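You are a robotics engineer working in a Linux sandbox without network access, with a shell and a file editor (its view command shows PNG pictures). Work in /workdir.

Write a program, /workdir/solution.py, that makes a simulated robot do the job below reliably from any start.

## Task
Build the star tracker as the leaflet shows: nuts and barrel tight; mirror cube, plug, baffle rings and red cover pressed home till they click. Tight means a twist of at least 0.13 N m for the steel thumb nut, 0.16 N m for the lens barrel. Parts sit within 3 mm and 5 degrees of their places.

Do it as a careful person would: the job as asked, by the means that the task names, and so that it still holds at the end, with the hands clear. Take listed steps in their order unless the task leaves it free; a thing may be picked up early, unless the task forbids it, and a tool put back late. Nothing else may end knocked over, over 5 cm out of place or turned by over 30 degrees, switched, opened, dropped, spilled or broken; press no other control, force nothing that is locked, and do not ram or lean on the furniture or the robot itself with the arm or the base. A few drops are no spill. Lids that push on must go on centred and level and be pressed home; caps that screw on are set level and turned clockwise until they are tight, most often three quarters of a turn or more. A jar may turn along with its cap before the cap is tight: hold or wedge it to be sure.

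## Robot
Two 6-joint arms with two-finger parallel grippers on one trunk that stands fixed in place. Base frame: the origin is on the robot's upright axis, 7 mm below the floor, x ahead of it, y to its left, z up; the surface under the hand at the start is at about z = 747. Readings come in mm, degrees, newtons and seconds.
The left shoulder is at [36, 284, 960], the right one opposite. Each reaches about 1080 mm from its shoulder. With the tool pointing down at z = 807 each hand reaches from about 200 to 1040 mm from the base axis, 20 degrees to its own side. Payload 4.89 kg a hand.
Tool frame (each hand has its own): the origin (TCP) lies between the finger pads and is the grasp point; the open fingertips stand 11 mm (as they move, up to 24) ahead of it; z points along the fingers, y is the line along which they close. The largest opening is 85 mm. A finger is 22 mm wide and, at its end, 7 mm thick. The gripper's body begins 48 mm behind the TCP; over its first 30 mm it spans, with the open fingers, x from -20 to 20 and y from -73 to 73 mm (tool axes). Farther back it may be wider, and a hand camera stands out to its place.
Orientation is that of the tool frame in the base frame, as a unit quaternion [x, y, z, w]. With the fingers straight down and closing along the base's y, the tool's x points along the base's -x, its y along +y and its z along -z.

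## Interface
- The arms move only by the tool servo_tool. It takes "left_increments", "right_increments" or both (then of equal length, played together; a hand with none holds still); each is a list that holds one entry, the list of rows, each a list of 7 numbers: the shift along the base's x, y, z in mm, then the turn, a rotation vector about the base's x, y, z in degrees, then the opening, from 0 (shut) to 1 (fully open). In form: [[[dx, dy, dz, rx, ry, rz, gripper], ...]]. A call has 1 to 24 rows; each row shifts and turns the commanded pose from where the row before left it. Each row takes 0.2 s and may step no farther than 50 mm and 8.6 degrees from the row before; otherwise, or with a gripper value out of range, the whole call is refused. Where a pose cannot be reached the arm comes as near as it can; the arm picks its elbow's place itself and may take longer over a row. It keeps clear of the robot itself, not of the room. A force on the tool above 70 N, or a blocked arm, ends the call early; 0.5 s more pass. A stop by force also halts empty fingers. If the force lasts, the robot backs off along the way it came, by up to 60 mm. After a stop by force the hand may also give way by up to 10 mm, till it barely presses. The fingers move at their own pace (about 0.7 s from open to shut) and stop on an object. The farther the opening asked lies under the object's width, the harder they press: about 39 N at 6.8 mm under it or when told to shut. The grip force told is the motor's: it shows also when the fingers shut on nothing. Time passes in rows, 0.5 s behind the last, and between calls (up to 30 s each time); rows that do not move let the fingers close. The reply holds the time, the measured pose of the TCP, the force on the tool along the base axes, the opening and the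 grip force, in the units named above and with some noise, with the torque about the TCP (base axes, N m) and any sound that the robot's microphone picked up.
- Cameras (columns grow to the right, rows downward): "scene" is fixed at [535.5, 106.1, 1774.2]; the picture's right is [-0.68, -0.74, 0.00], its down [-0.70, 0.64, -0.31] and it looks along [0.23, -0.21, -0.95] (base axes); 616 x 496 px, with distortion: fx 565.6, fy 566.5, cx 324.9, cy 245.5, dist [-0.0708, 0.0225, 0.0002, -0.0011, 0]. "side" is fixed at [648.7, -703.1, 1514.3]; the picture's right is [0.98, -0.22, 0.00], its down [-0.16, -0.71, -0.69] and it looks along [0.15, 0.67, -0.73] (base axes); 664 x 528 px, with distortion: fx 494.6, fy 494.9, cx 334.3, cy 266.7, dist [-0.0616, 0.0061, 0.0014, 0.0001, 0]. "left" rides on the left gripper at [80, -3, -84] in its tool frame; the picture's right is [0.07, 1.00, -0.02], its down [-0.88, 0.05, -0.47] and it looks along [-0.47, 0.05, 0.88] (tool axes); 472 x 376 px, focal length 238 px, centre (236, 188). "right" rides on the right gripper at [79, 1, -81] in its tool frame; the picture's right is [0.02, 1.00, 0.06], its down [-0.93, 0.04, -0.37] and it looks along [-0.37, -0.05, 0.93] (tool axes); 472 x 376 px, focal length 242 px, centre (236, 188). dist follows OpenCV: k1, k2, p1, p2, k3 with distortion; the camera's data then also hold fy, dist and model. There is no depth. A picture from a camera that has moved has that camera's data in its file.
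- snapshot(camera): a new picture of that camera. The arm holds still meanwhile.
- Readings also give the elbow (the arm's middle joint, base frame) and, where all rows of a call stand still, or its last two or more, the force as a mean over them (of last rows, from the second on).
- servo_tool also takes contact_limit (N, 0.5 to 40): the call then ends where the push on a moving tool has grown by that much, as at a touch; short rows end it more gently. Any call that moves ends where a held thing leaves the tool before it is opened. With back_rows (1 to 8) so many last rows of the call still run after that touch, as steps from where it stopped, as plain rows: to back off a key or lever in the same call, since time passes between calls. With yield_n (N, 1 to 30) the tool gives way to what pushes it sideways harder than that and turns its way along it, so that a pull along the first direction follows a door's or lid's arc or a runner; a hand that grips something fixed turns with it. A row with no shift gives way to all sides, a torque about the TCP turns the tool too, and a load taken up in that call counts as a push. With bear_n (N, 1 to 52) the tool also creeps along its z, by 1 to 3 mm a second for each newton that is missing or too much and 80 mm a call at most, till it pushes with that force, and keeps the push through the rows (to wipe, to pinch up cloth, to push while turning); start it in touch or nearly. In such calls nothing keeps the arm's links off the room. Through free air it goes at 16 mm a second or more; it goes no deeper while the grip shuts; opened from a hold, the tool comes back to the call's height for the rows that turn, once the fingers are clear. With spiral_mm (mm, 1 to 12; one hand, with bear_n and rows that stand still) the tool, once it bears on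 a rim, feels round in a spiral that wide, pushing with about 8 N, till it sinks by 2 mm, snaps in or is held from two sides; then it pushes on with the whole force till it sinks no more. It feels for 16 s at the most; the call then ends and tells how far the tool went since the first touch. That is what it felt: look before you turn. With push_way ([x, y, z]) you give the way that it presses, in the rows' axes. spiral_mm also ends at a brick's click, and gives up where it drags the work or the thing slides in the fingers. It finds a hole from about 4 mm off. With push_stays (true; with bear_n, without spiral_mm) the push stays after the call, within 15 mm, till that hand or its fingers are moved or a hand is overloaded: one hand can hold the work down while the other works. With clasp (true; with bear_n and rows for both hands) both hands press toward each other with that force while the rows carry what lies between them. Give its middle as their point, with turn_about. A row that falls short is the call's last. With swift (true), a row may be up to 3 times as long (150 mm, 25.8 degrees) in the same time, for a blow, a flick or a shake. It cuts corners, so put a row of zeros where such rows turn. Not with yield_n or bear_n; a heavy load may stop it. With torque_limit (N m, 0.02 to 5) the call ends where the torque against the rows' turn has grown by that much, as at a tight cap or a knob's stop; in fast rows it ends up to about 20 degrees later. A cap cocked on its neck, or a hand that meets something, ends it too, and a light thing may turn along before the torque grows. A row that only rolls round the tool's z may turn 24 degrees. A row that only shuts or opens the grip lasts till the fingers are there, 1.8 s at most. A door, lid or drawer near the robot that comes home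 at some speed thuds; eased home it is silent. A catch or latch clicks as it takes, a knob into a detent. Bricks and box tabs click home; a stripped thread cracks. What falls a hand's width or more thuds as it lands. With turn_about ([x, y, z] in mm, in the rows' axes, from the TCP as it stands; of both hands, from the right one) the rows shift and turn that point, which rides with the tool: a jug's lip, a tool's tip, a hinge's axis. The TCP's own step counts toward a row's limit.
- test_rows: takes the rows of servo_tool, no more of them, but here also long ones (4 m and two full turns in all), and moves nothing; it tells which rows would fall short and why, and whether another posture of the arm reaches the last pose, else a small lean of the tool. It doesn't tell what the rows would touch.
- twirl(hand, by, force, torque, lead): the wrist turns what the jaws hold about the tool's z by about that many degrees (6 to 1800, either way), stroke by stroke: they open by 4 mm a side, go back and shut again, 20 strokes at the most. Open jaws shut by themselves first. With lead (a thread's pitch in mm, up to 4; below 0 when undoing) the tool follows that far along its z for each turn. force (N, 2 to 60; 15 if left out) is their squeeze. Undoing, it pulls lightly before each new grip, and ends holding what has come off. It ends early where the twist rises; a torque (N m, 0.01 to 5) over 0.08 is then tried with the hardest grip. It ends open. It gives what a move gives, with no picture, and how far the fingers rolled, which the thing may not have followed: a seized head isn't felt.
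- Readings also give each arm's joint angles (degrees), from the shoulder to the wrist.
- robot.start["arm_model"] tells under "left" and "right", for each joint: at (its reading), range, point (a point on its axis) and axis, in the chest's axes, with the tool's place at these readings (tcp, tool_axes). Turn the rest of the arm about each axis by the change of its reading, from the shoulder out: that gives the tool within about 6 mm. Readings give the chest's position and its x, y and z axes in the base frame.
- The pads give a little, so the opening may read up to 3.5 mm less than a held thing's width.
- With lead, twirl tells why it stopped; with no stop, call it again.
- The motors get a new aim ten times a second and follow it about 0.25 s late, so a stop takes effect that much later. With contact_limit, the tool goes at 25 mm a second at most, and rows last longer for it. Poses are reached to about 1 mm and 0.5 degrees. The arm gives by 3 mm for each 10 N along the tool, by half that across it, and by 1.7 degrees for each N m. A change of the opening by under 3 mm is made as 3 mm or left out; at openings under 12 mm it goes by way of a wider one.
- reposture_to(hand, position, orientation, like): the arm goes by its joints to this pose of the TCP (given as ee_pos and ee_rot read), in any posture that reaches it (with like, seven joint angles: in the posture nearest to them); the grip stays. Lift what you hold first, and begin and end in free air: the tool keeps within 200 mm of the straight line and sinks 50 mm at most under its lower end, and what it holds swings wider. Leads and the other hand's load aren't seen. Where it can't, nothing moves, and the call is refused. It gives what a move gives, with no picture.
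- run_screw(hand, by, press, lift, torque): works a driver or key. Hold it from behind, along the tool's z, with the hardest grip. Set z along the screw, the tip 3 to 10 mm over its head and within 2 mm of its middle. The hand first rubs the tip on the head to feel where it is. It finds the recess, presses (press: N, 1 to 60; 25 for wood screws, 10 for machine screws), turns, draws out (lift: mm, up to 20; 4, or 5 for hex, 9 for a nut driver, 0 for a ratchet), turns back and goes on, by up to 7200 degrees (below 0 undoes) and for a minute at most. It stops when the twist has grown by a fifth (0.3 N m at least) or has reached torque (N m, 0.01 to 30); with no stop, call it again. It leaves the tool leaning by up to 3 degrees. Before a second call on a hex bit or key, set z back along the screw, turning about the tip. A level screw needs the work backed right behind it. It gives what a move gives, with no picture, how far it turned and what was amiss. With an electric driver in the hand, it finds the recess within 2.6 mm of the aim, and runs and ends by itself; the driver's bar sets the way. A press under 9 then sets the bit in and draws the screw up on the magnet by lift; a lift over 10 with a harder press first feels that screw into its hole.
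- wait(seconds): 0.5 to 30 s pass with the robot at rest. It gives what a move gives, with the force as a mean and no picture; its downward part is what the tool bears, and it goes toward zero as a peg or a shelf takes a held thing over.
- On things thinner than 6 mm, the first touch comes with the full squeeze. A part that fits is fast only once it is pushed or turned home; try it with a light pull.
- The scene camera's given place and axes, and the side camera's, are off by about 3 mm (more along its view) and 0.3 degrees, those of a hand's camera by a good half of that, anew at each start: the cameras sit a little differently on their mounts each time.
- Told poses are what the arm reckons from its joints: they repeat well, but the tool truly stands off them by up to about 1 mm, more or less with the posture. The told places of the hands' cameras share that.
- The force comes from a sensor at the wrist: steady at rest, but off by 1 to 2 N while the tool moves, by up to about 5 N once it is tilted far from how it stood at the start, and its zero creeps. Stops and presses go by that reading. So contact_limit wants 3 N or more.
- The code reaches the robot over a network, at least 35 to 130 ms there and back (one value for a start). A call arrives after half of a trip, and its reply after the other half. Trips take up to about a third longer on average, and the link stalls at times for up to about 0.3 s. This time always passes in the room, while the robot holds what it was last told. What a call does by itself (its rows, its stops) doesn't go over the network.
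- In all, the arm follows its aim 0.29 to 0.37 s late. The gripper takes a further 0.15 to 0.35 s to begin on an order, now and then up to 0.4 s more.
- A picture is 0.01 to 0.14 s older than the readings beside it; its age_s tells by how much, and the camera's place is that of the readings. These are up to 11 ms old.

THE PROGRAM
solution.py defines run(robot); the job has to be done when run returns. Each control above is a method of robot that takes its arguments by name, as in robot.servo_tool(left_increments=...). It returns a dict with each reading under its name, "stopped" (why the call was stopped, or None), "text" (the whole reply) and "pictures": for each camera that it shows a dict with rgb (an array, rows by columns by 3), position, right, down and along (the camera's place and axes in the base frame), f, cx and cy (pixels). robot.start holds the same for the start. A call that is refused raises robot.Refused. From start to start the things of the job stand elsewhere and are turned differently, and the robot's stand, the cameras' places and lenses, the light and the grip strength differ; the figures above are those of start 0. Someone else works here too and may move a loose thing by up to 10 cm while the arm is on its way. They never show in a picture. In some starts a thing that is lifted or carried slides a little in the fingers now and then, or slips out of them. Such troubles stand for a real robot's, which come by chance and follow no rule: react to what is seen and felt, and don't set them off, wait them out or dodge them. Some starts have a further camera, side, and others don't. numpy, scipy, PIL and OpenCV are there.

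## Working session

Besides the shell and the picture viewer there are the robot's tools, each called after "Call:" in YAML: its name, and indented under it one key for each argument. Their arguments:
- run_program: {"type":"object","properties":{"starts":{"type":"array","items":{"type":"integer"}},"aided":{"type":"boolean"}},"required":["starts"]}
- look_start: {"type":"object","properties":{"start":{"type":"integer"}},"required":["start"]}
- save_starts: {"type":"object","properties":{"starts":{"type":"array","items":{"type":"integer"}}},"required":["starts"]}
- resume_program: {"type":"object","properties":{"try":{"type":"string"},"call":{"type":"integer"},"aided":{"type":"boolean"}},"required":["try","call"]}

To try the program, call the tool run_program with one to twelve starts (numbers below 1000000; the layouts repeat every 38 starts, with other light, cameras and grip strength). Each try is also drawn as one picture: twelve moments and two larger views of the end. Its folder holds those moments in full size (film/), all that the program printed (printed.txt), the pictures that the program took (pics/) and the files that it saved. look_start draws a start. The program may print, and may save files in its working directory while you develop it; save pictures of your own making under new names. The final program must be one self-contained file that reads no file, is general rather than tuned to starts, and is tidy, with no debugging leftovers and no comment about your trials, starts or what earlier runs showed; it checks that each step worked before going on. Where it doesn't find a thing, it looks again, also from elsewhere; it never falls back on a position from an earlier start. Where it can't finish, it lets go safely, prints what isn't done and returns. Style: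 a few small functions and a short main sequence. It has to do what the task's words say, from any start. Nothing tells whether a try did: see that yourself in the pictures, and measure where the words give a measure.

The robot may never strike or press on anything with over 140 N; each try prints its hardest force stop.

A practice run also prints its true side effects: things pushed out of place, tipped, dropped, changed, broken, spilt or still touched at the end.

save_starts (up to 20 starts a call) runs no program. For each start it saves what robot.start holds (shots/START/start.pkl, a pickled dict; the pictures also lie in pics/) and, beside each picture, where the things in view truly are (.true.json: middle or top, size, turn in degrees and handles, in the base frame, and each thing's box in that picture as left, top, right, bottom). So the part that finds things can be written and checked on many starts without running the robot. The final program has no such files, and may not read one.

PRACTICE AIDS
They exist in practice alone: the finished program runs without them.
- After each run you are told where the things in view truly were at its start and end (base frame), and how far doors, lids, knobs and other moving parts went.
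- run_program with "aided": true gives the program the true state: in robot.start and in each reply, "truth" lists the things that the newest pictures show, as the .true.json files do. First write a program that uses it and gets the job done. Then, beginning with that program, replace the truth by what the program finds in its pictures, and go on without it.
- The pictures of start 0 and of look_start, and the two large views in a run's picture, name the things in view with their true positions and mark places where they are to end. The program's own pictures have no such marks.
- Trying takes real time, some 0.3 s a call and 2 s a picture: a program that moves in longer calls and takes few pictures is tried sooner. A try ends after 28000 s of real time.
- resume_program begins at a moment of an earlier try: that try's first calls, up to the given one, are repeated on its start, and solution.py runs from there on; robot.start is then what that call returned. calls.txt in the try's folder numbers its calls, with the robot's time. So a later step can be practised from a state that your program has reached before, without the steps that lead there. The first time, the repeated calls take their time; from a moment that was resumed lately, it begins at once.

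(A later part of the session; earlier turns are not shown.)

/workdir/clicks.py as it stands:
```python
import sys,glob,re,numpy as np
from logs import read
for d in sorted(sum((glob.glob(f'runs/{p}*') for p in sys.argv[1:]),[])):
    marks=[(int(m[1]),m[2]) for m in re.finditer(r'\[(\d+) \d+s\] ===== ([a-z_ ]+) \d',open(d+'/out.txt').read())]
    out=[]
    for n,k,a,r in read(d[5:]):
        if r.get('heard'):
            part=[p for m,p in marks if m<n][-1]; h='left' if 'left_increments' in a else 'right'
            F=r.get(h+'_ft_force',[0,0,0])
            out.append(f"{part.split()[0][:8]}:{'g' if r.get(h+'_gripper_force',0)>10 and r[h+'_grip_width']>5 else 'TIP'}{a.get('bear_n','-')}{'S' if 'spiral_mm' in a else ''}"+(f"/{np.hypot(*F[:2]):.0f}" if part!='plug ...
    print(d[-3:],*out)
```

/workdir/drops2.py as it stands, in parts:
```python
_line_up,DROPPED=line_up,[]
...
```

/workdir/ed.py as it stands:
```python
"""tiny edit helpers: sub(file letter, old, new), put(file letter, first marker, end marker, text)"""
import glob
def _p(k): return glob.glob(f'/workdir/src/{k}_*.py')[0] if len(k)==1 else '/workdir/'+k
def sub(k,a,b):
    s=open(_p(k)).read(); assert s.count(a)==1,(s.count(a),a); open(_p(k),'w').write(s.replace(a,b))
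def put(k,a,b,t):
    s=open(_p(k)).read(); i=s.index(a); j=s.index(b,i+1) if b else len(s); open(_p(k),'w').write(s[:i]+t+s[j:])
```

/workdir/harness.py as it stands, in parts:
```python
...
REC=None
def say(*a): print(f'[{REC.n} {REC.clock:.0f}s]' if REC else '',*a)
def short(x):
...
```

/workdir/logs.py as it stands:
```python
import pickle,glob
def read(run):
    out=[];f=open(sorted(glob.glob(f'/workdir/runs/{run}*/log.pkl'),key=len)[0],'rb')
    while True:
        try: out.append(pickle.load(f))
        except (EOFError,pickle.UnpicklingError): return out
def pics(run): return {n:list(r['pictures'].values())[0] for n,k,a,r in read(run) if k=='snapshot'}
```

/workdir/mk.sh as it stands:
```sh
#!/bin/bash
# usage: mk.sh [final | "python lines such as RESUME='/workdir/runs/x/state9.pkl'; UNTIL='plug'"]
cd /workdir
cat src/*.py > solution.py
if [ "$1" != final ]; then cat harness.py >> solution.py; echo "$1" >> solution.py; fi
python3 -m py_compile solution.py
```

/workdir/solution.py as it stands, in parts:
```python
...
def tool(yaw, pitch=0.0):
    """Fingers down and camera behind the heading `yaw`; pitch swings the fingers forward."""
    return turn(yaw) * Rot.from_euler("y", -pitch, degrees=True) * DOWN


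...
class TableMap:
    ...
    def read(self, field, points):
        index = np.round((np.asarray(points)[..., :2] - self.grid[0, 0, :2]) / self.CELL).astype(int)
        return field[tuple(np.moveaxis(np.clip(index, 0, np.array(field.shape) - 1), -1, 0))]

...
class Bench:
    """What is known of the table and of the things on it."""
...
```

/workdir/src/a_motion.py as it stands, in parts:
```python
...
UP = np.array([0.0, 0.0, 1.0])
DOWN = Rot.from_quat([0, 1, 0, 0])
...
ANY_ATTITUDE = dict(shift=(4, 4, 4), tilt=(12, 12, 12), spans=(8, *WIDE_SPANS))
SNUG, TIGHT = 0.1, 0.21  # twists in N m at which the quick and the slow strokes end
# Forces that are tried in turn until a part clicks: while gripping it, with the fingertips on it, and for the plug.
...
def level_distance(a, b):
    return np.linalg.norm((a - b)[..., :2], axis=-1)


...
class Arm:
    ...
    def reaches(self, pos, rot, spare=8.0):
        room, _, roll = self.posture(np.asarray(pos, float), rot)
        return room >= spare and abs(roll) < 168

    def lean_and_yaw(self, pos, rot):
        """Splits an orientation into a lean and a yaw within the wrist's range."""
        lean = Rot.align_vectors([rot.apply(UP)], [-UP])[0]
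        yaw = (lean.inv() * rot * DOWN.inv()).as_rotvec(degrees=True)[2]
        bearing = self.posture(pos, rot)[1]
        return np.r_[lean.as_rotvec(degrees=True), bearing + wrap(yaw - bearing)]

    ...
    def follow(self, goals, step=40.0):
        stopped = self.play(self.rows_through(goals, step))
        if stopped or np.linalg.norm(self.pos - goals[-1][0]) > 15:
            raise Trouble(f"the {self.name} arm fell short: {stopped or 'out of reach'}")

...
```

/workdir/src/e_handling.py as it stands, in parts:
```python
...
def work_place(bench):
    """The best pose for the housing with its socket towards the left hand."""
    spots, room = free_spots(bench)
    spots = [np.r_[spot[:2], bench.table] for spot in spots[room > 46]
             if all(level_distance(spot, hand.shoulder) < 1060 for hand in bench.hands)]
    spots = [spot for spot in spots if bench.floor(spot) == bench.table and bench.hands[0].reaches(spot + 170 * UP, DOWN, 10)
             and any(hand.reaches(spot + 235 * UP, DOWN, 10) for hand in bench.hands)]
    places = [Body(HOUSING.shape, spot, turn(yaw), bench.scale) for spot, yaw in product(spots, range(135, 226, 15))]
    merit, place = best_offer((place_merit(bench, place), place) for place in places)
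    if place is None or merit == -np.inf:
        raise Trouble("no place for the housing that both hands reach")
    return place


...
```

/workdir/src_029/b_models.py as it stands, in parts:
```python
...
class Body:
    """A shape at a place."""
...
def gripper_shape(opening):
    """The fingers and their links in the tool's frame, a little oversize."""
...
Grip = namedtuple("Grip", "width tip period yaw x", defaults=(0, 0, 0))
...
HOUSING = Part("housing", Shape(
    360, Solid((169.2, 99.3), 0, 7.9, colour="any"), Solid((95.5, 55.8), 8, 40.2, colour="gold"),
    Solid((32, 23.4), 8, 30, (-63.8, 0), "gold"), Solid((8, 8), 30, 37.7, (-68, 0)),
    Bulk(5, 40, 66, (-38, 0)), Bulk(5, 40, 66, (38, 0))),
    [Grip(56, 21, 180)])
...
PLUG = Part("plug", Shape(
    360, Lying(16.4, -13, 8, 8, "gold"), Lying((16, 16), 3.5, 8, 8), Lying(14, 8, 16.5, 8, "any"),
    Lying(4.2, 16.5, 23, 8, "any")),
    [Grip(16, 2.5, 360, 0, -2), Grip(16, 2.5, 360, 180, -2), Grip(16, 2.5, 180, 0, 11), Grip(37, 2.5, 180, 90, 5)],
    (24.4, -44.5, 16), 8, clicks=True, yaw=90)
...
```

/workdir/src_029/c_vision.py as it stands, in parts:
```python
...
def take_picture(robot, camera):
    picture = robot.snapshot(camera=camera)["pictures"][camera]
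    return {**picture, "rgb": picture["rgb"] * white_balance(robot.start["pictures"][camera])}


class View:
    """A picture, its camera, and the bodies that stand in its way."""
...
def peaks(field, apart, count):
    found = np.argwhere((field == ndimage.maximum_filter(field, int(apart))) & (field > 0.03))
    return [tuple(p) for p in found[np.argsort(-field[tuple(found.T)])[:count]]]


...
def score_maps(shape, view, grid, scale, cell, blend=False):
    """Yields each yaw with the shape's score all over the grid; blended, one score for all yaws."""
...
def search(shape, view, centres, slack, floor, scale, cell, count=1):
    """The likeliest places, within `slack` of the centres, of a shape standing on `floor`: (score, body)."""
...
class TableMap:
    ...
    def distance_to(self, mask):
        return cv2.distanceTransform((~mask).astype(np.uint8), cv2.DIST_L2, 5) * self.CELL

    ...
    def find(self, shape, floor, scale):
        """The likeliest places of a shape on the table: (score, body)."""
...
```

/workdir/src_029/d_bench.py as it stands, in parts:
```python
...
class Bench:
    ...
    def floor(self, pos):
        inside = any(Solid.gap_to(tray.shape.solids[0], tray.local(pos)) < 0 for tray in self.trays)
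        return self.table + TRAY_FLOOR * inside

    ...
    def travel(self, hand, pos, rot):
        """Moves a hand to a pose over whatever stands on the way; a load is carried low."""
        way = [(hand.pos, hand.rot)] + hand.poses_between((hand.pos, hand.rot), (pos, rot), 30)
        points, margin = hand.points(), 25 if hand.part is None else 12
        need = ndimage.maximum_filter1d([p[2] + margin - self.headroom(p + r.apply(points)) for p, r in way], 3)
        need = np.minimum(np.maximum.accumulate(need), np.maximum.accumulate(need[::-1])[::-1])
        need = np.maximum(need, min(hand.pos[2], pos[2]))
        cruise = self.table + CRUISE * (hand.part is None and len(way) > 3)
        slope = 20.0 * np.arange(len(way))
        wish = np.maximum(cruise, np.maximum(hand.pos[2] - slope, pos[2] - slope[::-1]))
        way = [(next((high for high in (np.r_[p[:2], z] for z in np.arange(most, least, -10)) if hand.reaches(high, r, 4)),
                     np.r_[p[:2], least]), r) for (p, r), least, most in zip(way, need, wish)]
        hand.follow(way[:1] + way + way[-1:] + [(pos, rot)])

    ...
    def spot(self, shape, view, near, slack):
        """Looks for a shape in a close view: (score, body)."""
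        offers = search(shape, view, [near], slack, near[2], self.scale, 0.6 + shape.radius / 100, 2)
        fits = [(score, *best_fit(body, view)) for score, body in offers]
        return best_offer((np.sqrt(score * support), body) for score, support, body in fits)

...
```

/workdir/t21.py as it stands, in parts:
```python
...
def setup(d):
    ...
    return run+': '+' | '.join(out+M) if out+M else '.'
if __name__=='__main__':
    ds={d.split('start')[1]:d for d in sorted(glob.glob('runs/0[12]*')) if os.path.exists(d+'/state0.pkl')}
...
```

```bash
cd /workdir && PYTHONPATH=. python3 -c "
from ed import *
sub('d','for swing, height in','for side, height in'); sub('d','tool(bearing + swing)','tool(bearing + side)')" && ./mk.sh final && awk 'length>120{print FILENAME":"FNR": "$0}' src/*.py; python3 - <<'EOF'
import ast,re,collections
s=open('/workdir/solution.py').read(); t=ast.parse(s)
names=collections.Counter(re.findall(r'[A-Za-z_]\w*',s))
for n in ast.walk(t):
    if isinstance(n,(ast.FunctionDef,ast.ClassDef)) and names[n.name]<2: print('unused',n.name)
    if isinstance(n,ast.Name) and isinstance(n.ctx,ast.Store) and names[n.id]<2: print('unused',n.id)
    if isinstance(n,ast.Attribute) and isinstance(n.ctx,ast.Store) and names[n.attr]<2: print('unused attr',n.attr)
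    if isinstance(n,ast.FunctionDef):
        used={m.id for m in ast.walk(n) if isinstance(m,ast.Name) and isinstance(m.ctx,ast.Load)}
        for a in [a.arg for a in n.args.args]+[m.id for m in ast.walk(n) if isinstance(m,ast.Name) and isinstance(m.ctx,ast.Store)]:
            if a not in used and a not in('_','self'): print('unused local',n.name,a)
        if n.end_lineno-n.lineno>24: print('long',n.name,n.end_lineno-n.lineno)
EOF
```

```text
src/b_models.py:255: RINGS = [Part(size + " baffle ring", ring_shape(45 + 4 * i), [Grip(45 + 4 * i, 9.5)], (0, 0, 108.6 + 16 * i), 6, 1.5, True)
src/d_bench.py:19:         return View(take_picture(self.robot, self.name), self.trim, [Body(gripper_shape(self.width), self.pos, self.rot)])
src/d_bench.py:98:         way = [(next((high for high in (np.r_[p[:2], z] for z in np.arange(most, least, -10)) if hand.reaches(high, r, 4)),
src/e_handling.py:201:     spots = [spot for spot in spots if bench.floor(spot) == bench.table and bench.hands[0].reaches(spot + 170 * UP, DOWN, 10)
src/e_handling.py:302:     if fit(bench.housing, views, trim=(1.7, 1.7, 2.5, 0.003, 0.003, 0.003), spans=(12, 10, 8, 6, 5, 4, 3, 2, 2, 1.5)) < 0.65:
src/f_fitting.py:107:     """Rests the fingertips on a part in its seat and presses if it has not clicked; gives how much too high it stands."""
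long fit 29
long plan_grasp 27
unused local edges eye
unused local edges gap
```

```bash
cd /workdir && cat > e1.py <<'EOF'
from ed import *
sub('b','''[Grip(45 + 4 * i, 9.5)], (0, 0, 108.6 + 16 * i), 6, 1.5, True)
''','''[Grip(45 + 4 * i, 9.5)],
              (0, 0, 108.6 + 16 * i), 6, 1.5, clicks=True)
''')
sub('d','''        return View(take_picture(self.robot, self.name), self.trim, [Body(gripper_shape(self.width), self.pos, self.rot)])
''','''        fingers = Body(gripper_shape(self.width), self.pos, self.rot)
        return View(take_picture(self.robot, self.name), self.trim, [fingers])
''')
put('d','        way = [(next((high','        hand.follow(way[:1]','''        way = [(hand.highest(p, r, least, most), r) for (p, r), least, most in zip(way, need, wish)]
''')
sub('a','''    def lean_and_yaw(''','''    def highest(self, spot, rot, least, most):
        """The highest place over a spot, between two heights, that the tool reaches."""
        places = (np.r_[spot[:2], z] for z in np.arange(most, least, -10))
        return next((pos for pos in places if self.reaches(pos, rot, 4)), np.r_[spot[:2], least])

    def lean_and_yaw(''')
put('e','''    spots = [spot for spot in spots if bench.floor(spot) ==''','''    places = [Body(HOUSING''','''    spots = [spot for spot in spots
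             if bench.floor(spot) == bench.table and bench.hands[0].reaches(spot + 170 * UP, DOWN, 10)
             and any(hand.reaches(spot + 235 * UP, DOWN, 10) for hand in bench.hands)]
''')
sub('e','''trim=(1.7, 1.7, 2.5, 0.003, 0.003, 0.003), spans=(12''','''trim=CAMERA_PLAY, spans=(12''')
sub('a','''SNUG, TIGHT =''','''CAMERA_PLAY = (1.7, 1.7, 2.5, 0.003, 0.003, 0.003)  # mm and radians by which a hand's camera may sit off
SNUG, TIGHT =''')
sub('f','''"""Rests the fingertips on a part in its seat and presses if it has not clicked; gives how much too high it stands."""''',
'''"""Rests the fingertips on a seated part and presses if it has not clicked; gives how much too high it stood."""''')
EOF
PYTHONPATH=. python3 e1.py; ./mk.sh ""; awk 'length>120{print FILENAME":"FNR": "$0}' src/*.py; cat > t33.py <<'EOF'
exec(open('t21.py').read().split("if __name__")[0])
run,b,T,H=setup('runs/023_start122'); m=b.map
grid=m.grid*[1,1,0]+(b.table+4.3)*UP
_,rough=next(score_maps(PLUG.shape,m.view,grid,b.scale,m.CELL,blend=True)); rough*=(m.distance_to(m.top)<15)&~m.leaflet
import re
p=np.array([float(x) for x in re.search(r'seize  plug \[(.*?)\]',open('runs/023_start122/out.txt').read())[1].split()]); print(p)
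for i,k in enumerate(peaks(rough,24/m.CELL,200)):
    if level_distance(grid[k],p)<40 or i==35: print(i,grid[k],rough[k])
print([(round(s,2),short(B)) for s,B in search(PLUG.shape,m.view,[p],10,b.table+4.3,b.scale,1.5)])
print([(round(s,2),short(B)) for s,B in m.find(PLUG.shape,b.table+4.3,b.scale)])
EOF
python3 t33.py
```

```text
[847.7 199.7 737. ]
1 [840.  199.8 736.8] 0.36770415
35 [1192.8 -693.   736.8] 0.14686178
[(0.29, '[841.7 201.2 736.8]/55.8')]
[(0.35, '[960.5 178.2 736.8]/-22.1'), (0.34, '[987.4 245.7 736.8]/-16.5'), (0.34, '[ 850.8 -226.5  736.8]/88.6'), (0.33, '[ 921.  -268.2  736.8]/-5.5'), (0.33, '[986.4 245.1 736.8]/-11.0'), (0.32, '[1008.3  237.   736.8]/149.6'), (0.32, '[979.8 170.1 736.8]/171.7'), (0.32, '[ 924.3 -237.8  736.8]/-83.0'), (0.32, '[ 948.  -250.5  736.8]/177.3'), (0.31, '[ 850.5 -232.3  736.8]/-94.1'), (0.31, '[980.5 171.1 736.8]/149.6'), (0.31, '[1221.7 -438.   736.8]/-27.6'), (0.3, '[ 901.2 -230.7  736.8]/83.1'), (0.29, '[1258.2 -282.6  736.8]/-94.1'), (0.29, '[1262.4 -203.1  736.8]/-55.3'), (0.29, '[1275.8 -189.9  736.8]/-44.2'), (0.28, '[985.7 242.9 736.8]/-5.5'), (0.28, '[963.6 183.7 736.8]/-38.7'), (0.28, '[1003.7  232.3  736.8]/127.4'), (0.28, '[ 846.9 -261.   736.8]/83.1')]
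```

```bash
cd /workdir && PYTHONPATH=. python3 -c "
from ed import *
sub('c','min(20, len(spots))','len(spots)'); sub('t21.py','runs/0[12]*','runs/0[123]*')"; (time python3 t21.py) > t21.out 2>&1; cat t21.out
```

```text
Still running in the background as job /tmp/bash_jobs.1000/063fb73466d8 (pid 11348).
```

```bash
cd /workdir && cat t21.out; ls runs/030_start159/state*; grep "===== lens barrel" runs/030_start159/out.txt
```

```text
. . . . . . . 
014_start8: smallest baffle ring 0.75 m0.15 | small baffle ring 0.85 m0.15 | large baffle ring 0.80 m0.11 | largest baffle ring 0.73 m0.11
 . . . . . . . . . . . . . . . . . . . . . . . . . . . . . . . . . . . . . . . . . . . . . . . . . . . . . . . . . . . . . . . . . . . . . . . . . . . . . . . . . . . . . . . . . . .

real	11m43.167s
user	22m2.657s
sys	0m3.547s
runs/030_start159/state0.pkl
runs/030_start159/state102.pkl
runs/030_start159/state1145.pkl
runs/030_start159/state122.pkl
runs/030_start159/state188.pkl
runs/030_start159/state279.pkl
runs/030_start159/state325.pkl
runs/030_start159/state347.pkl
runs/030_start159/state367.pkl
runs/030_start159/state387.pkl
runs/030_start159/state437.pkl
runs/030_start159/state487.pkl
runs/030_start159/state80.pkl
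[487 1105s] ===== lens barrel 18:14:59 cpu 157
```

```bash
cd /workdir && PYTHONPATH=. python3 -c "
from ed import *
sub('harness.py','''RESUME=None
    say(''','''RESUME=None
        for h in bench.hands: h.reply=REC.start
    say(''')"; ./mk.sh "RESUME='/workdir/runs/030_start159/state487.pkl'; UNTIL='smallest baffle ring'"
```

```text
(no output)
```

Call:
resume_program:
  try: "030_start159"
  call: 532

```text
start 159: the program ran to its end; ended at 1431 s after 92 calls; force stops 0; side effects: none; picture: runs/031_start159/film.png
truly, at the start (base frame, mm): tracker housing middle [689.0, 162.0, 775.0], turned 5.0 degrees; detector board middle [820.0, 305.0, 753.0], turned -68.0 degrees; lens mount middle [869.0, 432.0, 756.0], turned -111.0 degrees; purple lens cell middle [773.0, 393.0, 754.0], turned -35.0 degrees; green lens cell middle [741.0, 333.0, 754.0], turned -111.0 degrees; blue lens cell middle [813.0, 504.0, 754.0], turned -169.0 degrees; red lens cell middle [790.0, 451.0, 754.0], turned -34.0 degrees; steel thumb nut middle [689.0, 320.0, 756.0], turned -106.0 degrees; steel thumb nut middle [690.0, 417.0, 756.0], turned 143.0 degrees; lens barrel middle [775.0, -95.0, 776.0], turned 9.0 degrees; smallest baffle ring middle [885.0, -275.0, 757.0], turned -142.0 degrees; small baffle ring middle [770.0, -194.0, 757.0], turned 39.0 degrees; large baffle ring middle [918.0, -102.0, 757.0], turned 169.0 degrees; largest baffle ring middle [771.0, -262.0, 757.0], turned -39.0 degrees; baffle cover middle [895.0, -208.0, 754.0], turned 114.0 degrees; mirror cube middle [746.0, 441.0, 755.0], turned 8.0 degrees
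truly, at the end (base frame, mm): tracker housing middle [736.0, 26.0, 775.0], turned 174.0 degrees; detector board middle [736.0, 26.0, 783.0], turned -6.0 degrees; lens mount middle [736.0, 26.0, 791.0], turned 173.0 degrees; purple lens cell middle [736.0, 26.0, 803.0], turned -42.0 degrees; green lens cell middle [737.0, 26.0, 814.0], turned -116.0 degrees; blue lens cell middle [737.0, 26.0, 825.0], turned 158.0 degrees; red lens cell middle [737.0, 25.0, 835.0], turned -29.0 degrees; steel thumb nut middle [699.0, 30.0, 802.0], turned -65.0 degrees; steel thumb nut middle [772.0, 22.0, 802.0], turned -179.0 degrees; lens barrel middle [736.0, 26.0, 823.0], turned -153.0 degrees; smallest baffle ring middle [886.0, -276.0, 757.0], turned -142.0 degrees; small baffle ring middle [770.0, -206.0, 757.0], turned 36.0 degrees; large baffle ring middle [918.0, -102.0, 757.0], turned 169.0 degrees; largest baffle ring middle [771.0, -262.0, 757.0], turned -39.0 degrees; baffle cover middle [895.0, -208.0, 754.0], turned 114.0 degrees; mirror cube middle [801.0, 19.0, 781.0], turned -6.0 degrees
lens barrel is not where it seemed to be |
```

```bash
cd /workdir && cat > drops4.py <<'EOF'

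_measure_housing,_places=measure_housing,Bench.places_to_look
def measure_housing(bench,view,body):
    s,B=_measure_housing(bench,view,body); say('MEASURE',short(body),short(B),s); DROPPED.append('m')
    return s*(DROPPED.count('m')>2),B
def places(self,part):
    if 'p' in DROPPED: return _places(self,part)
    DROPPED.append('p'); P=list(_places(self,part)); say('PLACES',np.array(P)[:,:2].round().tolist()); return P[-6:]+P[:-6]
Bench.places_to_look=places
EOF
./mk.sh "DROP_RATE=0.2" && cat drops2.py drops4.py >> solution.py
```

```text
(no output)
```

Call:
run_program:
  starts: [164,165,166,167,168,169,170,171]

```text
start 164: the program ran to its end; ended at 1718 s after 762 calls; force stops 0; side effects: none; picture: runs/032_start164/film.png
truly, at the start (base frame, mm): tracker housing middle [730.0, 106.0, 771.0], turned -153.0 degrees; detector board middle [907.0, 252.0, 750.0], turned 147.0 degrees; lens mount middle [877.0, 412.0, 753.0], turned 82.0 degrees; purple lens cell middle [815.0, 261.0, 751.0], turned 106.0 degrees; green lens cell middle [811.0, 472.0, 751.0], turned -35.0 degrees; blue lens cell middle [792.0, 375.0, 751.0], turned 129.0 degrees; red lens cell middle [790.0, 307.0, 751.0], turned 125.0 degrees; steel thumb nut middle [737.0, 273.0, 752.0], turned 148.0 degrees; steel thumb nut middle [710.0, 294.0, 752.0], turned -175.0 degrees; lens barrel middle [812.0, -73.0, 773.0], turned 36.0 degrees; smallest baffle ring middle [817.0, -150.0, 754.0], turned 33.0 degrees; small baffle ring middle [924.0, -176.0, 754.0], turned -101.0 degrees; large baffle ring middle [838.0, -262.0, 754.0], turned 124.0 degrees; largest baffle ring middle [943.0, -265.0, 754.0], turned 11.0 degrees; baffle cover middle [950.0,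 -65.0, 751.0], turned -26.0 degrees; mirror cube middle [736.0, 400.0, 752.0], turned -80.0 degrees
truly, at the end (base frame, mm): tracker housing middle [726.0, 38.0, 771.0], turned 178.0 degrees; detector board middle [726.0, 38.0, 780.0], turned 178.0 degrees; lens mount middle [726.0, 38.0, 788.0], turned -3.0 degrees; purple lens cell middle [726.0, 38.0, 800.0], turned 118.0 degrees; green lens cell middle [726.0, 38.0, 811.0], turned -100.0 degrees; blue lens cell middle [727.0, 38.0, 821.0], turned 84.0 degrees; red lens cell middle [726.0, 39.0, 832.0], turned 123.0 degrees; steel thumb nut middle [763.0, 37.0, 799.0], turned -176.0 degrees; steel thumb nut middle [689.0, 40.0, 799.0], turned -159.0 degrees; lens barrel middle [726.0, 38.0, 820.0], turned -110.0 degrees; smallest baffle ring middle [726.0, 38.0, 855.0], turned 31.0 degrees; small baffle ring middle [726.0, 38.0, 871.0], turned -103.0 degrees; large baffle ring middle [726.0, 38.0, 886.0], turned 121.0 degrees; largest baffle ring middle [726.0, 38.0, 902.0], turned 68.0 degrees; baffle cover middle [726.0, 38.0, 914.0], turned -29.0 degrees; mirror cube middle [792.0, 36.0, 777.0], turned -2.0 degrees
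DROP lens mount | DROP far thumb nut | mirror cube is not where it seemed to be | DROP green lens cell | DROP blue lens cell | The star tracker is built. |

start 165: the program ran to its end; ended at 1417 s after 675 calls; force stops 0; side effects: none; picture: runs/032_start165/film.png
truly, at the start (base frame, mm): tracker housing middle [770.0, -59.0, 770.0], turned -33.0 degrees; detector board middle [939.0, 103.0, 748.0], turned -95.0 degrees; lens mount middle [986.0, 203.0, 751.0], turned 79.0 degrees; purple lens cell middle [934.0, 297.0, 749.0], turned 117.0 degrees; green lens cell middle [934.0, 237.0, 749.0], turned 106.0 degrees; blue lens cell middle [900.0, 177.0, 749.0], turned 63.0 degrees; red lens cell middle [869.0, 114.0, 749.0], turned -23.0 degrees; steel thumb nut middle [816.0, 104.0, 750.0], turned 112.0 degrees; steel thumb nut middle [802.0, 173.0, 750.0], turned 134.0 degrees; lens barrel middle [704.0, -265.0, 772.0], turned -94.0 degrees; smallest baffle ring middle [866.0, -403.0, 752.0], turned -139.0 degrees; small baffle ring middle [735.0, -339.0, 752.0], turned -109.0 degrees; large baffle ring middle [769.0, -426.0, 752.0], turned -179.0 degrees; largest baffle ring middle [878.0, -322.0, 752.0], turned -82.0 degrees; baffle cover middle [829.0, -271.0, 749.0], turned 12.0 degrees; mirror cube middle [856.0, 238.0, 750.0], turned 45.0 degrees
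truly, at the end (base frame, mm): tracker housing middle [764.0, -28.0, 770.0], turned 178.0 degrees; detector board middle [764.0, -28.0, 779.0], turned 179.0 degrees; lens mount middle [764.0, -28.0, 787.0], turned -2.0 degrees; purple lens cell middle [764.0, -28.0, 800.0], turned 129.0 degrees; green lens cell middle [764.0, -28.0, 811.0], turned 107.0 degrees; blue lens cell middle [765.0, -28.0, 822.0], turned 62.0 degrees; red lens cell middle [765.0, -28.0, 833.0], turned -24.0 degrees; steel thumb nut middle [726.0, -27.0, 798.0], turned -134.0 degrees; steel thumb nut middle [802.0, -29.0, 798.0], turned -110.0 degrees; lens barrel middle [764.0, -28.0, 820.0], turned -111.0 degrees; smallest baffle ring middle [764.0, -28.0, 856.0], turned -144.0 degrees; small baffle ring middle [764.0, -28.0, 872.0], turned -110.0 degrees; large baffle ring middle [764.0, -28.0, 888.0], turned 180.0 degrees; largest baffle ring middle [764.0, -28.0, 904.0], turned -84.0 degrees; baffle cover middle [764.0, -28.0, 917.0], turned 10.0 degrees; mirror cube middle [832.0, -30.0, 776.0], turned 89.0 degrees
DROP detector board | DROP purple lens cell | DROP lens barrel | DROP red cover | The star tracker is built. |

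start 166: the program ran to its end; ended at 1333 s after 638 calls; force stops 0; side effects: none; picture: runs/032_start166/film.png
truly, at the start (base frame, mm): tracker housing middle [729.0, -84.0, 766.0], turned -13.0 degrees; detector board middle [862.0, -5.0, 745.0], turned 178.0 degrees; lens mount middle [890.0, 159.0, 748.0], turned 170.0 degrees; purple lens cell middle [782.0, 11.0, 746.0], turned -70.0 degrees; green lens cell middle [788.0, 151.0, 746.0], turned 119.0 degrees; blue lens cell middle [790.0, 79.0, 746.0], turned 104.0 degrees; red lens cell middle [817.0, 230.0, 746.0], turned -30.0 degrees; steel thumb nut middle [684.0, 28.0, 747.0], turned -161.0 degrees; steel thumb nut middle [718.0, 112.0, 747.0], turned 72.0 degrees; lens barrel middle [754.0, -272.0, 768.0], turned 156.0 degrees; smallest baffle ring middle [738.0, -358.0, 749.0], turned -81.0 degrees; small baffle ring middle [896.0, -440.0, 749.0], turned 127.0 degrees; large baffle ring middle [882.0, -328.0, 749.0], turned 17.0 degrees; largest baffle ring middle [751.0, -436.0, 749.0], turned -125.0 degrees; baffle cover middle [881.0, -239.0, 746.0], turned -69.0 degrees; mirror cube middle [705.0, 163.0, 747.0], turned -58.0 degrees
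truly, at the end (base frame, mm): tracker housing middle [721.0, -73.0, 766.0], turned 158.0 degrees; lens mount middle [721.0, -73.0, 782.0], turned 158.0 degrees; purple lens cell middle [722.0, -73.0, 794.0], turned -2.0 degrees; green lens cell middle [722.0, -73.0, 804.0], turned 111.0 degrees; blue lens cell middle [722.0, -73.0, 815.0], turned 96.0 degrees; red lens cell middle [722.0, -74.0, 825.0], turned -112.0 degrees; steel thumb nut middle [688.0, -60.0, 792.0], turned -116.0 degrees; steel thumb nut middle [755.0, -86.0, 792.0], turned 115.0 degrees; lens barrel middle [721.0, -73.0, 813.0], turned -103.0 degrees; smallest baffle ring middle [721.0, -73.0, 847.0], turned -103.0 degrees; small baffle ring middle [721.0, -73.0, 862.0], turned 99.0 degrees; large baffle ring middle [721.0, -73.0, 877.0], turned 9.0 degrees; largest baffle ring middle [721.0, -73.0, 892.0], turned -133.0 degrees; baffle cover middle [721.0, -73.0, 905.0], turned -17.0 degrees; mirror cube middle [781.0, -96.0, 771.0], turned -21.0 degrees; shorting plug middle [714.0, -31.0, 757.0], turned 158.0 degrees
solution.py:785: RuntimeWarning: overflow encountered in multiply
  return cv2.distanceTransform((~mask).astype(np.uint8), cv2.DIST_L2, 5) * self.CELL
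lens barrel is not where it seemed to be | DROP lens barrel | DROP small baffle ring | The star tracker is built. |

start 167: the program ran to its end; ended at 1286 s after 612 calls; force stops 0; side effects: none; picture: runs/032_start167/film.png
truly, at the start (base frame, mm): tracker housing middle [724.0, -29.0, 771.0], turned 156.0 degrees; detector board middle [987.0, 189.0, 749.0], turned 144.0 degrees; lens mount middle [1007.0, 293.0, 752.0], turned -122.0 degrees; purple lens cell middle [899.0, 153.0, 750.0], turned 12.0 degrees; green lens cell middle [937.0, 349.0, 750.0], turned 125.0 degrees; blue lens cell middle [915.0, 221.0, 750.0], turned -69.0 degrees; red lens cell middle [929.0, 282.0, 750.0], turned 163.0 degrees; steel thumb nut middle [814.0, 157.0, 752.0], turned -178.0 degrees; steel thumb nut middle [836.0, 217.0, 752.0], turned -14.0 degrees; lens barrel middle [757.0, -214.0, 773.0], turned 116.0 degrees; smallest baffle ring middle [826.0, -374.0, 753.0], turned 104.0 degrees; small baffle ring middle [867.0, -245.0, 753.0], turned -36.0 degrees; large baffle ring middle [709.0, -355.0, 753.0], turned -40.0 degrees; largest baffle ring middle [828.0, -308.0, 753.0], turned -151.0 degrees; baffle cover middle [744.0, -278.0, 750.0], turned -175.0 degrees; mirror cube middle [861.0, 289.0, 751.0], turned 152.0 degrees
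truly, at the end (base frame, mm): tracker housing middle [761.0, -26.0, 771.0], turned 161.0 degrees; lens mount middle [761.0, -26.0, 788.0], turned 161.0 degrees; purple lens cell middle [761.0, -26.0, 801.0], turned 97.0 degrees; green lens cell middle [761.0, -26.0, 812.0], turned 31.0 degrees; blue lens cell middle [761.0, -26.0, 823.0], turned -87.0 degrees; red lens cell middle [761.0, -25.0, 834.0], turned 145.0 degrees; steel thumb nut middle [725.0, -14.0, 800.0], turned -151.0 degrees; steel thumb nut middle [797.0, -38.0, 800.0], turned 32.0 degrees; lens barrel middle [761.0, -26.0, 822.0], turned -151.0 degrees; smallest baffle ring middle [761.0, -26.0, 857.0], turned 40.0 degrees; small baffle ring middle [761.0, -26.0, 873.0], turned -44.0 degrees; large baffle ring middle [761.0, -26.0, 889.0], turned -45.0 degrees; largest baffle ring middle [761.0, -26.0, 905.0], turned -154.0 degrees; baffle cover middle [761.0, -26.0, 918.0], turned 166.0 degrees; mirror cube middle [825.0, -48.0, 777.0], turned 161.0 degrees; shorting plug middle [751.0, 18.0, 762.0], turned 161.0 degrees
DROP blue lens cell | DROP small baffle ring | The star tracker is built. |

start 168: the program ran to its end; ended at 1394 s after 640 calls; force stops 0; side effects: none; picture: runs/032_start168/film.png
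truly, at the start (base frame, mm): tracker housing middle [698.0, 22.0, 766.0], turned 27.0 degrees; detector board middle [802.0, 156.0, 746.0], turned 25.0 degrees; lens mount middle [897.0, 241.0, 749.0], turned -115.0 degrees; purple lens cell middle [811.0, 295.0, 747.0], turned 25.0 degrees; green lens cell middle [737.0, 192.0, 747.0], turned -71.0 degrees; blue lens cell middle [856.0, 332.0, 747.0], turned -33.0 degrees; red lens cell middle [768.0, 244.0, 747.0], turned 130.0 degrees; steel thumb nut middle [674.0, 249.0, 748.0], turned -19.0 degrees; steel thumb nut middle [732.0, 259.0, 748.0], turned -57.0 degrees; lens barrel middle [784.0, -218.0, 768.0], turned -113.0 degrees; smallest baffle ring middle [868.0, -396.0, 749.0], turned -51.0 degrees; small baffle ring middle [789.0, -373.0, 749.0], turned -56.0 degrees; large baffle ring middle [791.0, -277.0, 749.0], turned -147.0 degrees; largest baffle ring middle [906.0, -284.0, 749.0], turned 105.0 degrees; baffle cover middle [905.0, -210.0, 747.0], turned -108.0 degrees; mirror cube middle [772.0, 302.0, 748.0], turned -115.0 degrees
truly, at the end (base frame, mm): tracker housing middle [734.0, -47.0, 766.0], turned 179.0 degrees; lens mount middle [735.0, -47.0, 782.0], turned 180.0 degrees; steel thumb nut middle [770.0, -47.0, 793.0], turned 100.0 degrees; steel thumb nut middle [699.0, -47.0, 793.0], turned 61.0 degrees; lens barrel middle [735.0, -47.0, 814.0], turned -86.0 degrees; smallest baffle ring middle [735.0, -47.0, 848.0], turned -55.0 degrees; small baffle ring middle [735.0, -47.0, 863.0], turned -41.0 degrees; large baffle ring middle [735.0, -47.0, 878.0], turned -149.0 degrees; largest baffle ring middle [735.0, -47.0, 893.0], turned 104.0 degrees; baffle cover middle [735.0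, -47.0, 906.0], turned -109.0 degrees; mirror cube middle [798.0, -47.0, 772.0], turned -90.0 degrees; shorting plug middle [712.0, -11.0, 758.0], turned 179.0 degrees
DROP smallest baffle ring | DROP small baffle ring | The star tracker is built. |

start 169: the program ran to its end; ended at 2952 s after 1033 calls; force stops 1, the hardest at 93 N; side effects: star lens blue on the floor; picture: runs/032_start169/film.png
truly, at the start (base frame, mm): tracker housing middle [710.0, 90.0, 773.0], turned 95.0 degrees; detector board middle [893.0, 254.0, 751.0], turned -77.0 degrees; lens mount middle [915.0, 415.0, 754.0], turned -88.0 degrees; purple lens cell middle [813.0, 326.0, 752.0], turned -165.0 degrees; green lens cell middle [830.0, 398.0, 752.0], turned -134.0 degrees; blue lens cell middle [802.0, 258.0, 752.0], turned -116.0 degrees; red lens cell middle [857.0, 443.0, 752.0], turned -73.0 degrees; steel thumb nut middle [711.0, 275.0, 754.0], turned -138.0 degrees; steel thumb nut middle [720.0, 328.0, 754.0], turned -129.0 degrees; lens barrel middle [758.0, -77.0, 775.0], turned 24.0 degrees; smallest baffle ring middle [868.0, -245.0, 755.0], turned 120.0 degrees; small baffle ring middle [900.0, -194.0, 755.0], turned -49.0 degrees; large baffle ring middle [757.0, -183.0, 755.0], turned -55.0 degrees; largest baffle ring middle [785.0, -243.0, 755.0], turned 100.0 degrees; baffle cover middle [891.0, -102.0, 752.0], turned 13.0 degrees; mirror cube middle [772.0, 382.0, 753.0], turned -71.0 degrees
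truly, at the end (base frame, mm): tracker housing middle [727.0, 49.0, 773.0], turned 179.0 degrees; lens mount middle [727.0, 49.0, 789.0], turned 179.0 degrees; purple lens cell middle [728.0, 49.0, 802.0], turned -166.0 degrees; green lens cell middle [728.0, 49.0, 813.0], turned -112.0 degrees; blue lens cell middle [466.0, 559.0, 8.0], turned 62.0 degrees; red lens cell middle [857.0, 443.0, 752.0], turned -73.0 degrees; steel thumb nut middle [765.0, 49.0, 801.0], turned 99.0 degrees; steel thumb nut middle [690.0, 50.0, 801.0], turned 110.0 degrees; lens barrel middle [838.0, -127.0, 775.0], turned 24.0 degrees; smallest baffle ring middle [869.0, -247.0, 755.0], turned 120.0 degrees; small baffle ring middle [901.0, -196.0, 755.0], turned -49.0 degrees; large baffle ring middle [759.0, -185.0, 755.0], turned -55.0 degrees; largest baffle ring middle [787.0, -245.0, 755.0], turned 100.0 degrees; baffle cover middle [893.0, -104.0, 752.0], turned 13.0 degrees; mirror cube middle [794.0, 49.0, 779.0], turned 0.0 degrees; shorting plug middle [704.0, 87.0, 764.0], turned 179.0 degrees
DROP green lens cell | DROP blue lens cell | left arm fell short: out of reach | While letting go: the left  row 4 (left hand): the force on the tool passed its limit at 93 N (the readings are from after the stop) | blue lens cell cannot be seen | blue lens cell cannot be seen | blue lens cell cannot be seen | blue lens cell cannot be seen | blue lens cell cannot be seen | blue lens cell cannot be seen | blue lens cell cannot be seen | blue lens cell cannot be seen | Not done: blue lens cell, red lens cell, lens barrel, smallest baffle ring, small baffle ring, large baffle ring, largest baffle ring, red cover |

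start 170: the program ran to its end; ended at 1537 s after 704 calls; force stops 0; side effects: none; picture: runs/032_start170/film.png
truly, at the start (base frame, mm): tracker housing middle [935.0, -280.0, 764.0], turned 47.0 degrees; detector board middle [1023.0, -4.0, 743.0], turned -50.0 degrees; lens mount middle [976.0, 118.0, 746.0], turned -77.0 degrees; purple lens cell middle [908.0, 169.0, 744.0], turned -96.0 degrees; green lens cell middle [892.0, 91.0, 744.0], turned 128.0 degrees; blue lens cell middle [937.0, -25.0, 744.0], turned 160.0 degrees; red lens cell middle [927.0, 38.0, 744.0], turned 44.0 degrees; steel thumb nut middle [849.0, -67.0, 745.0], turned 174.0 degrees; steel thumb nut middle [864.0, 18.0, 745.0], turned 51.0 degrees; lens barrel middle [751.0, -468.0, 765.0], turned -27.0 degrees; smallest baffle ring middle [884.0, -650.0, 746.0], turned -60.0 degrees; small baffle ring middle [779.0, -543.0, 746.0], turned 0.0 degrees; large baffle ring middle [773.0, -619.0, 746.0], turned 33.0 degrees; largest baffle ring middle [858.0, -454.0, 746.0], turned -64.0 degrees; baffle cover middle [871.0, -529.0, 744.0], turned -170.0 degrees; mirror cube middle [813.0, 73.0, 745.0], turned 108.0 degrees
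truly, at the end (base frame, mm): tracker housing middle [747.0, -143.0, 764.0], turned 147.0 degrees; detector board middle [747.0, -143.0, 772.0], turned -33.0 degrees; lens mount middle [747.0, -142.0, 780.0], turned -33.0 degrees; purple lens cell middle [747.0, -143.0, 792.0], turned -55.0 degrees; green lens cell middle [748.0, -143.0, 802.0], turned 110.0 degrees; blue lens cell middle [748.0, -143.0, 813.0], turned 142.0 degrees; red lens cell middle [748.0, -143.0, 823.0], turned 25.0 degrees; steel thumb nut middle [777.0, -163.0, 791.0], turned 160.0 degrees; steel thumb nut middle [717.0, -123.0, 791.0], turned 92.0 degrees; lens barrel middle [747.0, -142.0, 811.0], turned 104.0 degrees; smallest baffle ring middle [747.0, -142.0, 846.0], turned -19.0 degrees; small baffle ring middle [747.0, -142.0, 861.0], turned -4.0 degrees; large baffle ring middle [747.0, -142.0, 876.0], turned 28.0 degrees; largest baffle ring middle [747.0, -142.0, 892.0], turned -82.0 degrees; baffle cover middle [747.0, -142.0, 904.0], turned -175.0 degrees; mirror cube middle [801.0, -179.0, 769.0], turned 56.0 degrees
DROP detector board | DROP far thumb nut | DROP lens barrel | The star tracker is built. |

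start 171: the program ran to its end; ended at 1329 s after 641 calls; force stops 0; side effects: none; picture: runs/032_start171/film.png
truly, at the start (base frame, mm): tracker housing middle [752.0, 38.0, 777.0], turned 147.0 degrees; detector board middle [941.0, 220.0, 757.0], turned 19.0 degrees; lens mount middle [922.0, 323.0, 759.0], turned -43.0 degrees; purple lens cell middle [841.0, 378.0, 758.0], turned -138.0 degrees; green lens cell middle [852.0, 221.0, 758.0], turned -90.0 degrees; blue lens cell middle [873.0, 169.0, 758.0], turned -98.0 degrees; red lens cell middle [838.0, 294.0, 758.0], turned 74.0 degrees; steel thumb nut middle [780.0, 148.0, 759.0], turned -109.0 degrees; steel thumb nut middle [784.0, 196.0, 759.0], turned 132.0 degrees; lens barrel middle [751.0, -173.0, 779.0], turned -89.0 degrees; smallest baffle ring middle [875.0, -379.0, 760.0], turned 26.0 degrees; small baffle ring middle [905.0, -213.0, 760.0], turned -141.0 degrees; large baffle ring middle [744.0, -258.0, 760.0], turned 19.0 degrees; largest baffle ring middle [737.0, -334.0, 760.0], turned -14.0 degrees; baffle cover middle [901.0, -282.0, 758.0], turned 138.0 degrees; mirror cube middle [758.0, 285.0, 759.0], turned -81.0 degrees
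truly, at the end (base frame, mm): tracker housing middle [751.0, -39.0, 777.0], turned 164.0 degrees; detector board middle [751.0, -39.0, 786.0], turned -16.0 degrees; lens mount middle [751.0, -39.0, 793.0], turned -17.0 degrees; purple lens cell middle [751.0, -39.0, 805.0], turned -80.0 degrees; green lens cell middle [751.0, -39.0, 816.0], turned -92.0 degrees; blue lens cell middle [752.0, -39.0, 826.0], turned -110.0 degrees; red lens cell middle [751.0, -39.0, 836.0], turned 58.0 degrees; steel thumb nut middle [717.0, -29.0, 804.0], turned -146.0 degrees; steel thumb nut middle [785.0, -49.0, 804.0], turned 147.0 degrees; lens barrel middle [751.0, -39.0, 825.0], turned -158.0 degrees; smallest baffle ring middle [751.0, -39.0, 858.0], turned -50.0 degrees; small baffle ring middle [751.0, -39.0, 873.0], turned -158.0 degrees; large baffle ring middle [751.0, -39.0, 888.0], turned 1.0 degrees; largest baffle ring middle [751.0, -39.0, 903.0], turned -16.0 degrees; baffle cover middle [751.0, -39.0, 916.0], turned 121.0 degrees; mirror cube middle [812.0, -57.0, 783.0], turned -106.0 degrees
DROP far thumb nut | DROP plug | DROP blue lens cell | DROP red lens cell | The star tracker is built. |
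```

```bash
cd /workdir; python3 clicks.py 032; grep -A16 "DROP blue lens cell" runs/032_start169/out.txt | cut -c1-200
```

```text
164 plug:g25 mirror:g27/6 smallest:g18/1 small:g36/2 large:g18/2 largest:g27/2 red:g18/3
165 plug:g25 mirror:g27/4 smallest:g36/5 small:g27/2 large:g36/3 largest:g27/3 red:g27/3
166 plug:g16 mirror:g27/4 smallest:g27/4 small:g18/2 large:g36/2 largest:g18/1 red:g18/2
167 plug:g25 mirror:g27/5 smallest:g27/2 small:g18/1 large:g36/1 largest:g36/1 red:g27/1
168 plug:g16 mirror:g27/4 smallest:g36/1 small:g36/3 large:g36/2 largest:g18/2 red:g18/3
169 plug:g25 mirror:g27/4 blue:TIP-/0!thud
170 plug:g25 mirror:g27/2 smallest:g36/3 small:g27/1 large:g36/2 largest:g18/4 red:g18/1
171 plug:g16 mirror:g27/3 smallest:g27/2 small:g45/3 large:g27/2 largest:g27/0 red:g27/2
Trying again: the DROP blue lens cell
[352 784s] examine  blue lens cell [782.5 -78.2 848.8]  -> 0.74 [783.8 -80.5 744.5]/-0.2/L7 
[352 784s] plan_grasp  blue lens cell  -> left c19.6 [782.7 -83.8 776.3] [   5.9  -16.  -180.4] o12 False 
[357 805s] seize  blue lens cell [783.8 -80.5 744.5]/-0.2/L7 left c19.6 [782.7 -83.8 776.3] [   5.9  -16.  -180.4] o12 False  -> l[782.8 -83.8 776.8]w35.7 
Trying again: the left arm fell short: out of reach
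While letting go: the left arm fell short: stopped in row 4 (left hand): the force on the tool passed its limit at 93 N (the readings are from after the stop); the commanded pose is now the measured o
[371 836s] examine  blue lens cell [783.8 -80.5 744.5]  -> 0.18 [ 735.6 -165.1  754.4]/14.0/L55 
[382 872s] examine  blue lens cell [736.  -46.4 745.3]  -> 0.15 [ 736.2 -159.4  759.1]/0.4/L65 
[391 902s] examine  blue lens cell [ 718.  -273.6  745.3]  -> 0.33 [ 734.  -168.2  760.9]/-17.9/L71 
[401 932s] examine  blue lens cell [ 742.8 -230.   745.3]  -> 0.22 [ 734.3 -169.9  761. ]/23.2/L70 
[410 962s] examine  blue lens cell [965.6 -59.4 745.3]  -> 0.18 [892.8 -68.7 763.8]/-4.3/L63 
[413 983s] HEARD thud
[422 1000s] examine  blue lens cell [940.8 -56.2 745.3]  -> 0.50 [ 916.9 -158.7  799.4]/179.0/L140 
[435 1040s] examine  blue lens cell [831.7 356.2 741. ]  -> 0.00 [855.9 441.2 768.6]/65.1/L177 
[444 1070s] examine  blue lens cell [ 836.3 -172.7  741. ]  -> 0.34 [899.6 -66.3 750.7]/-1.2/L41 
Trying again: the blue lens cell cannot be seen
[456 1105s] examine  blue lens cell [783.8 -80.5 744.5]  -> 0.21 [ 735.6 -165.   754.4]/13.9/L55 
```

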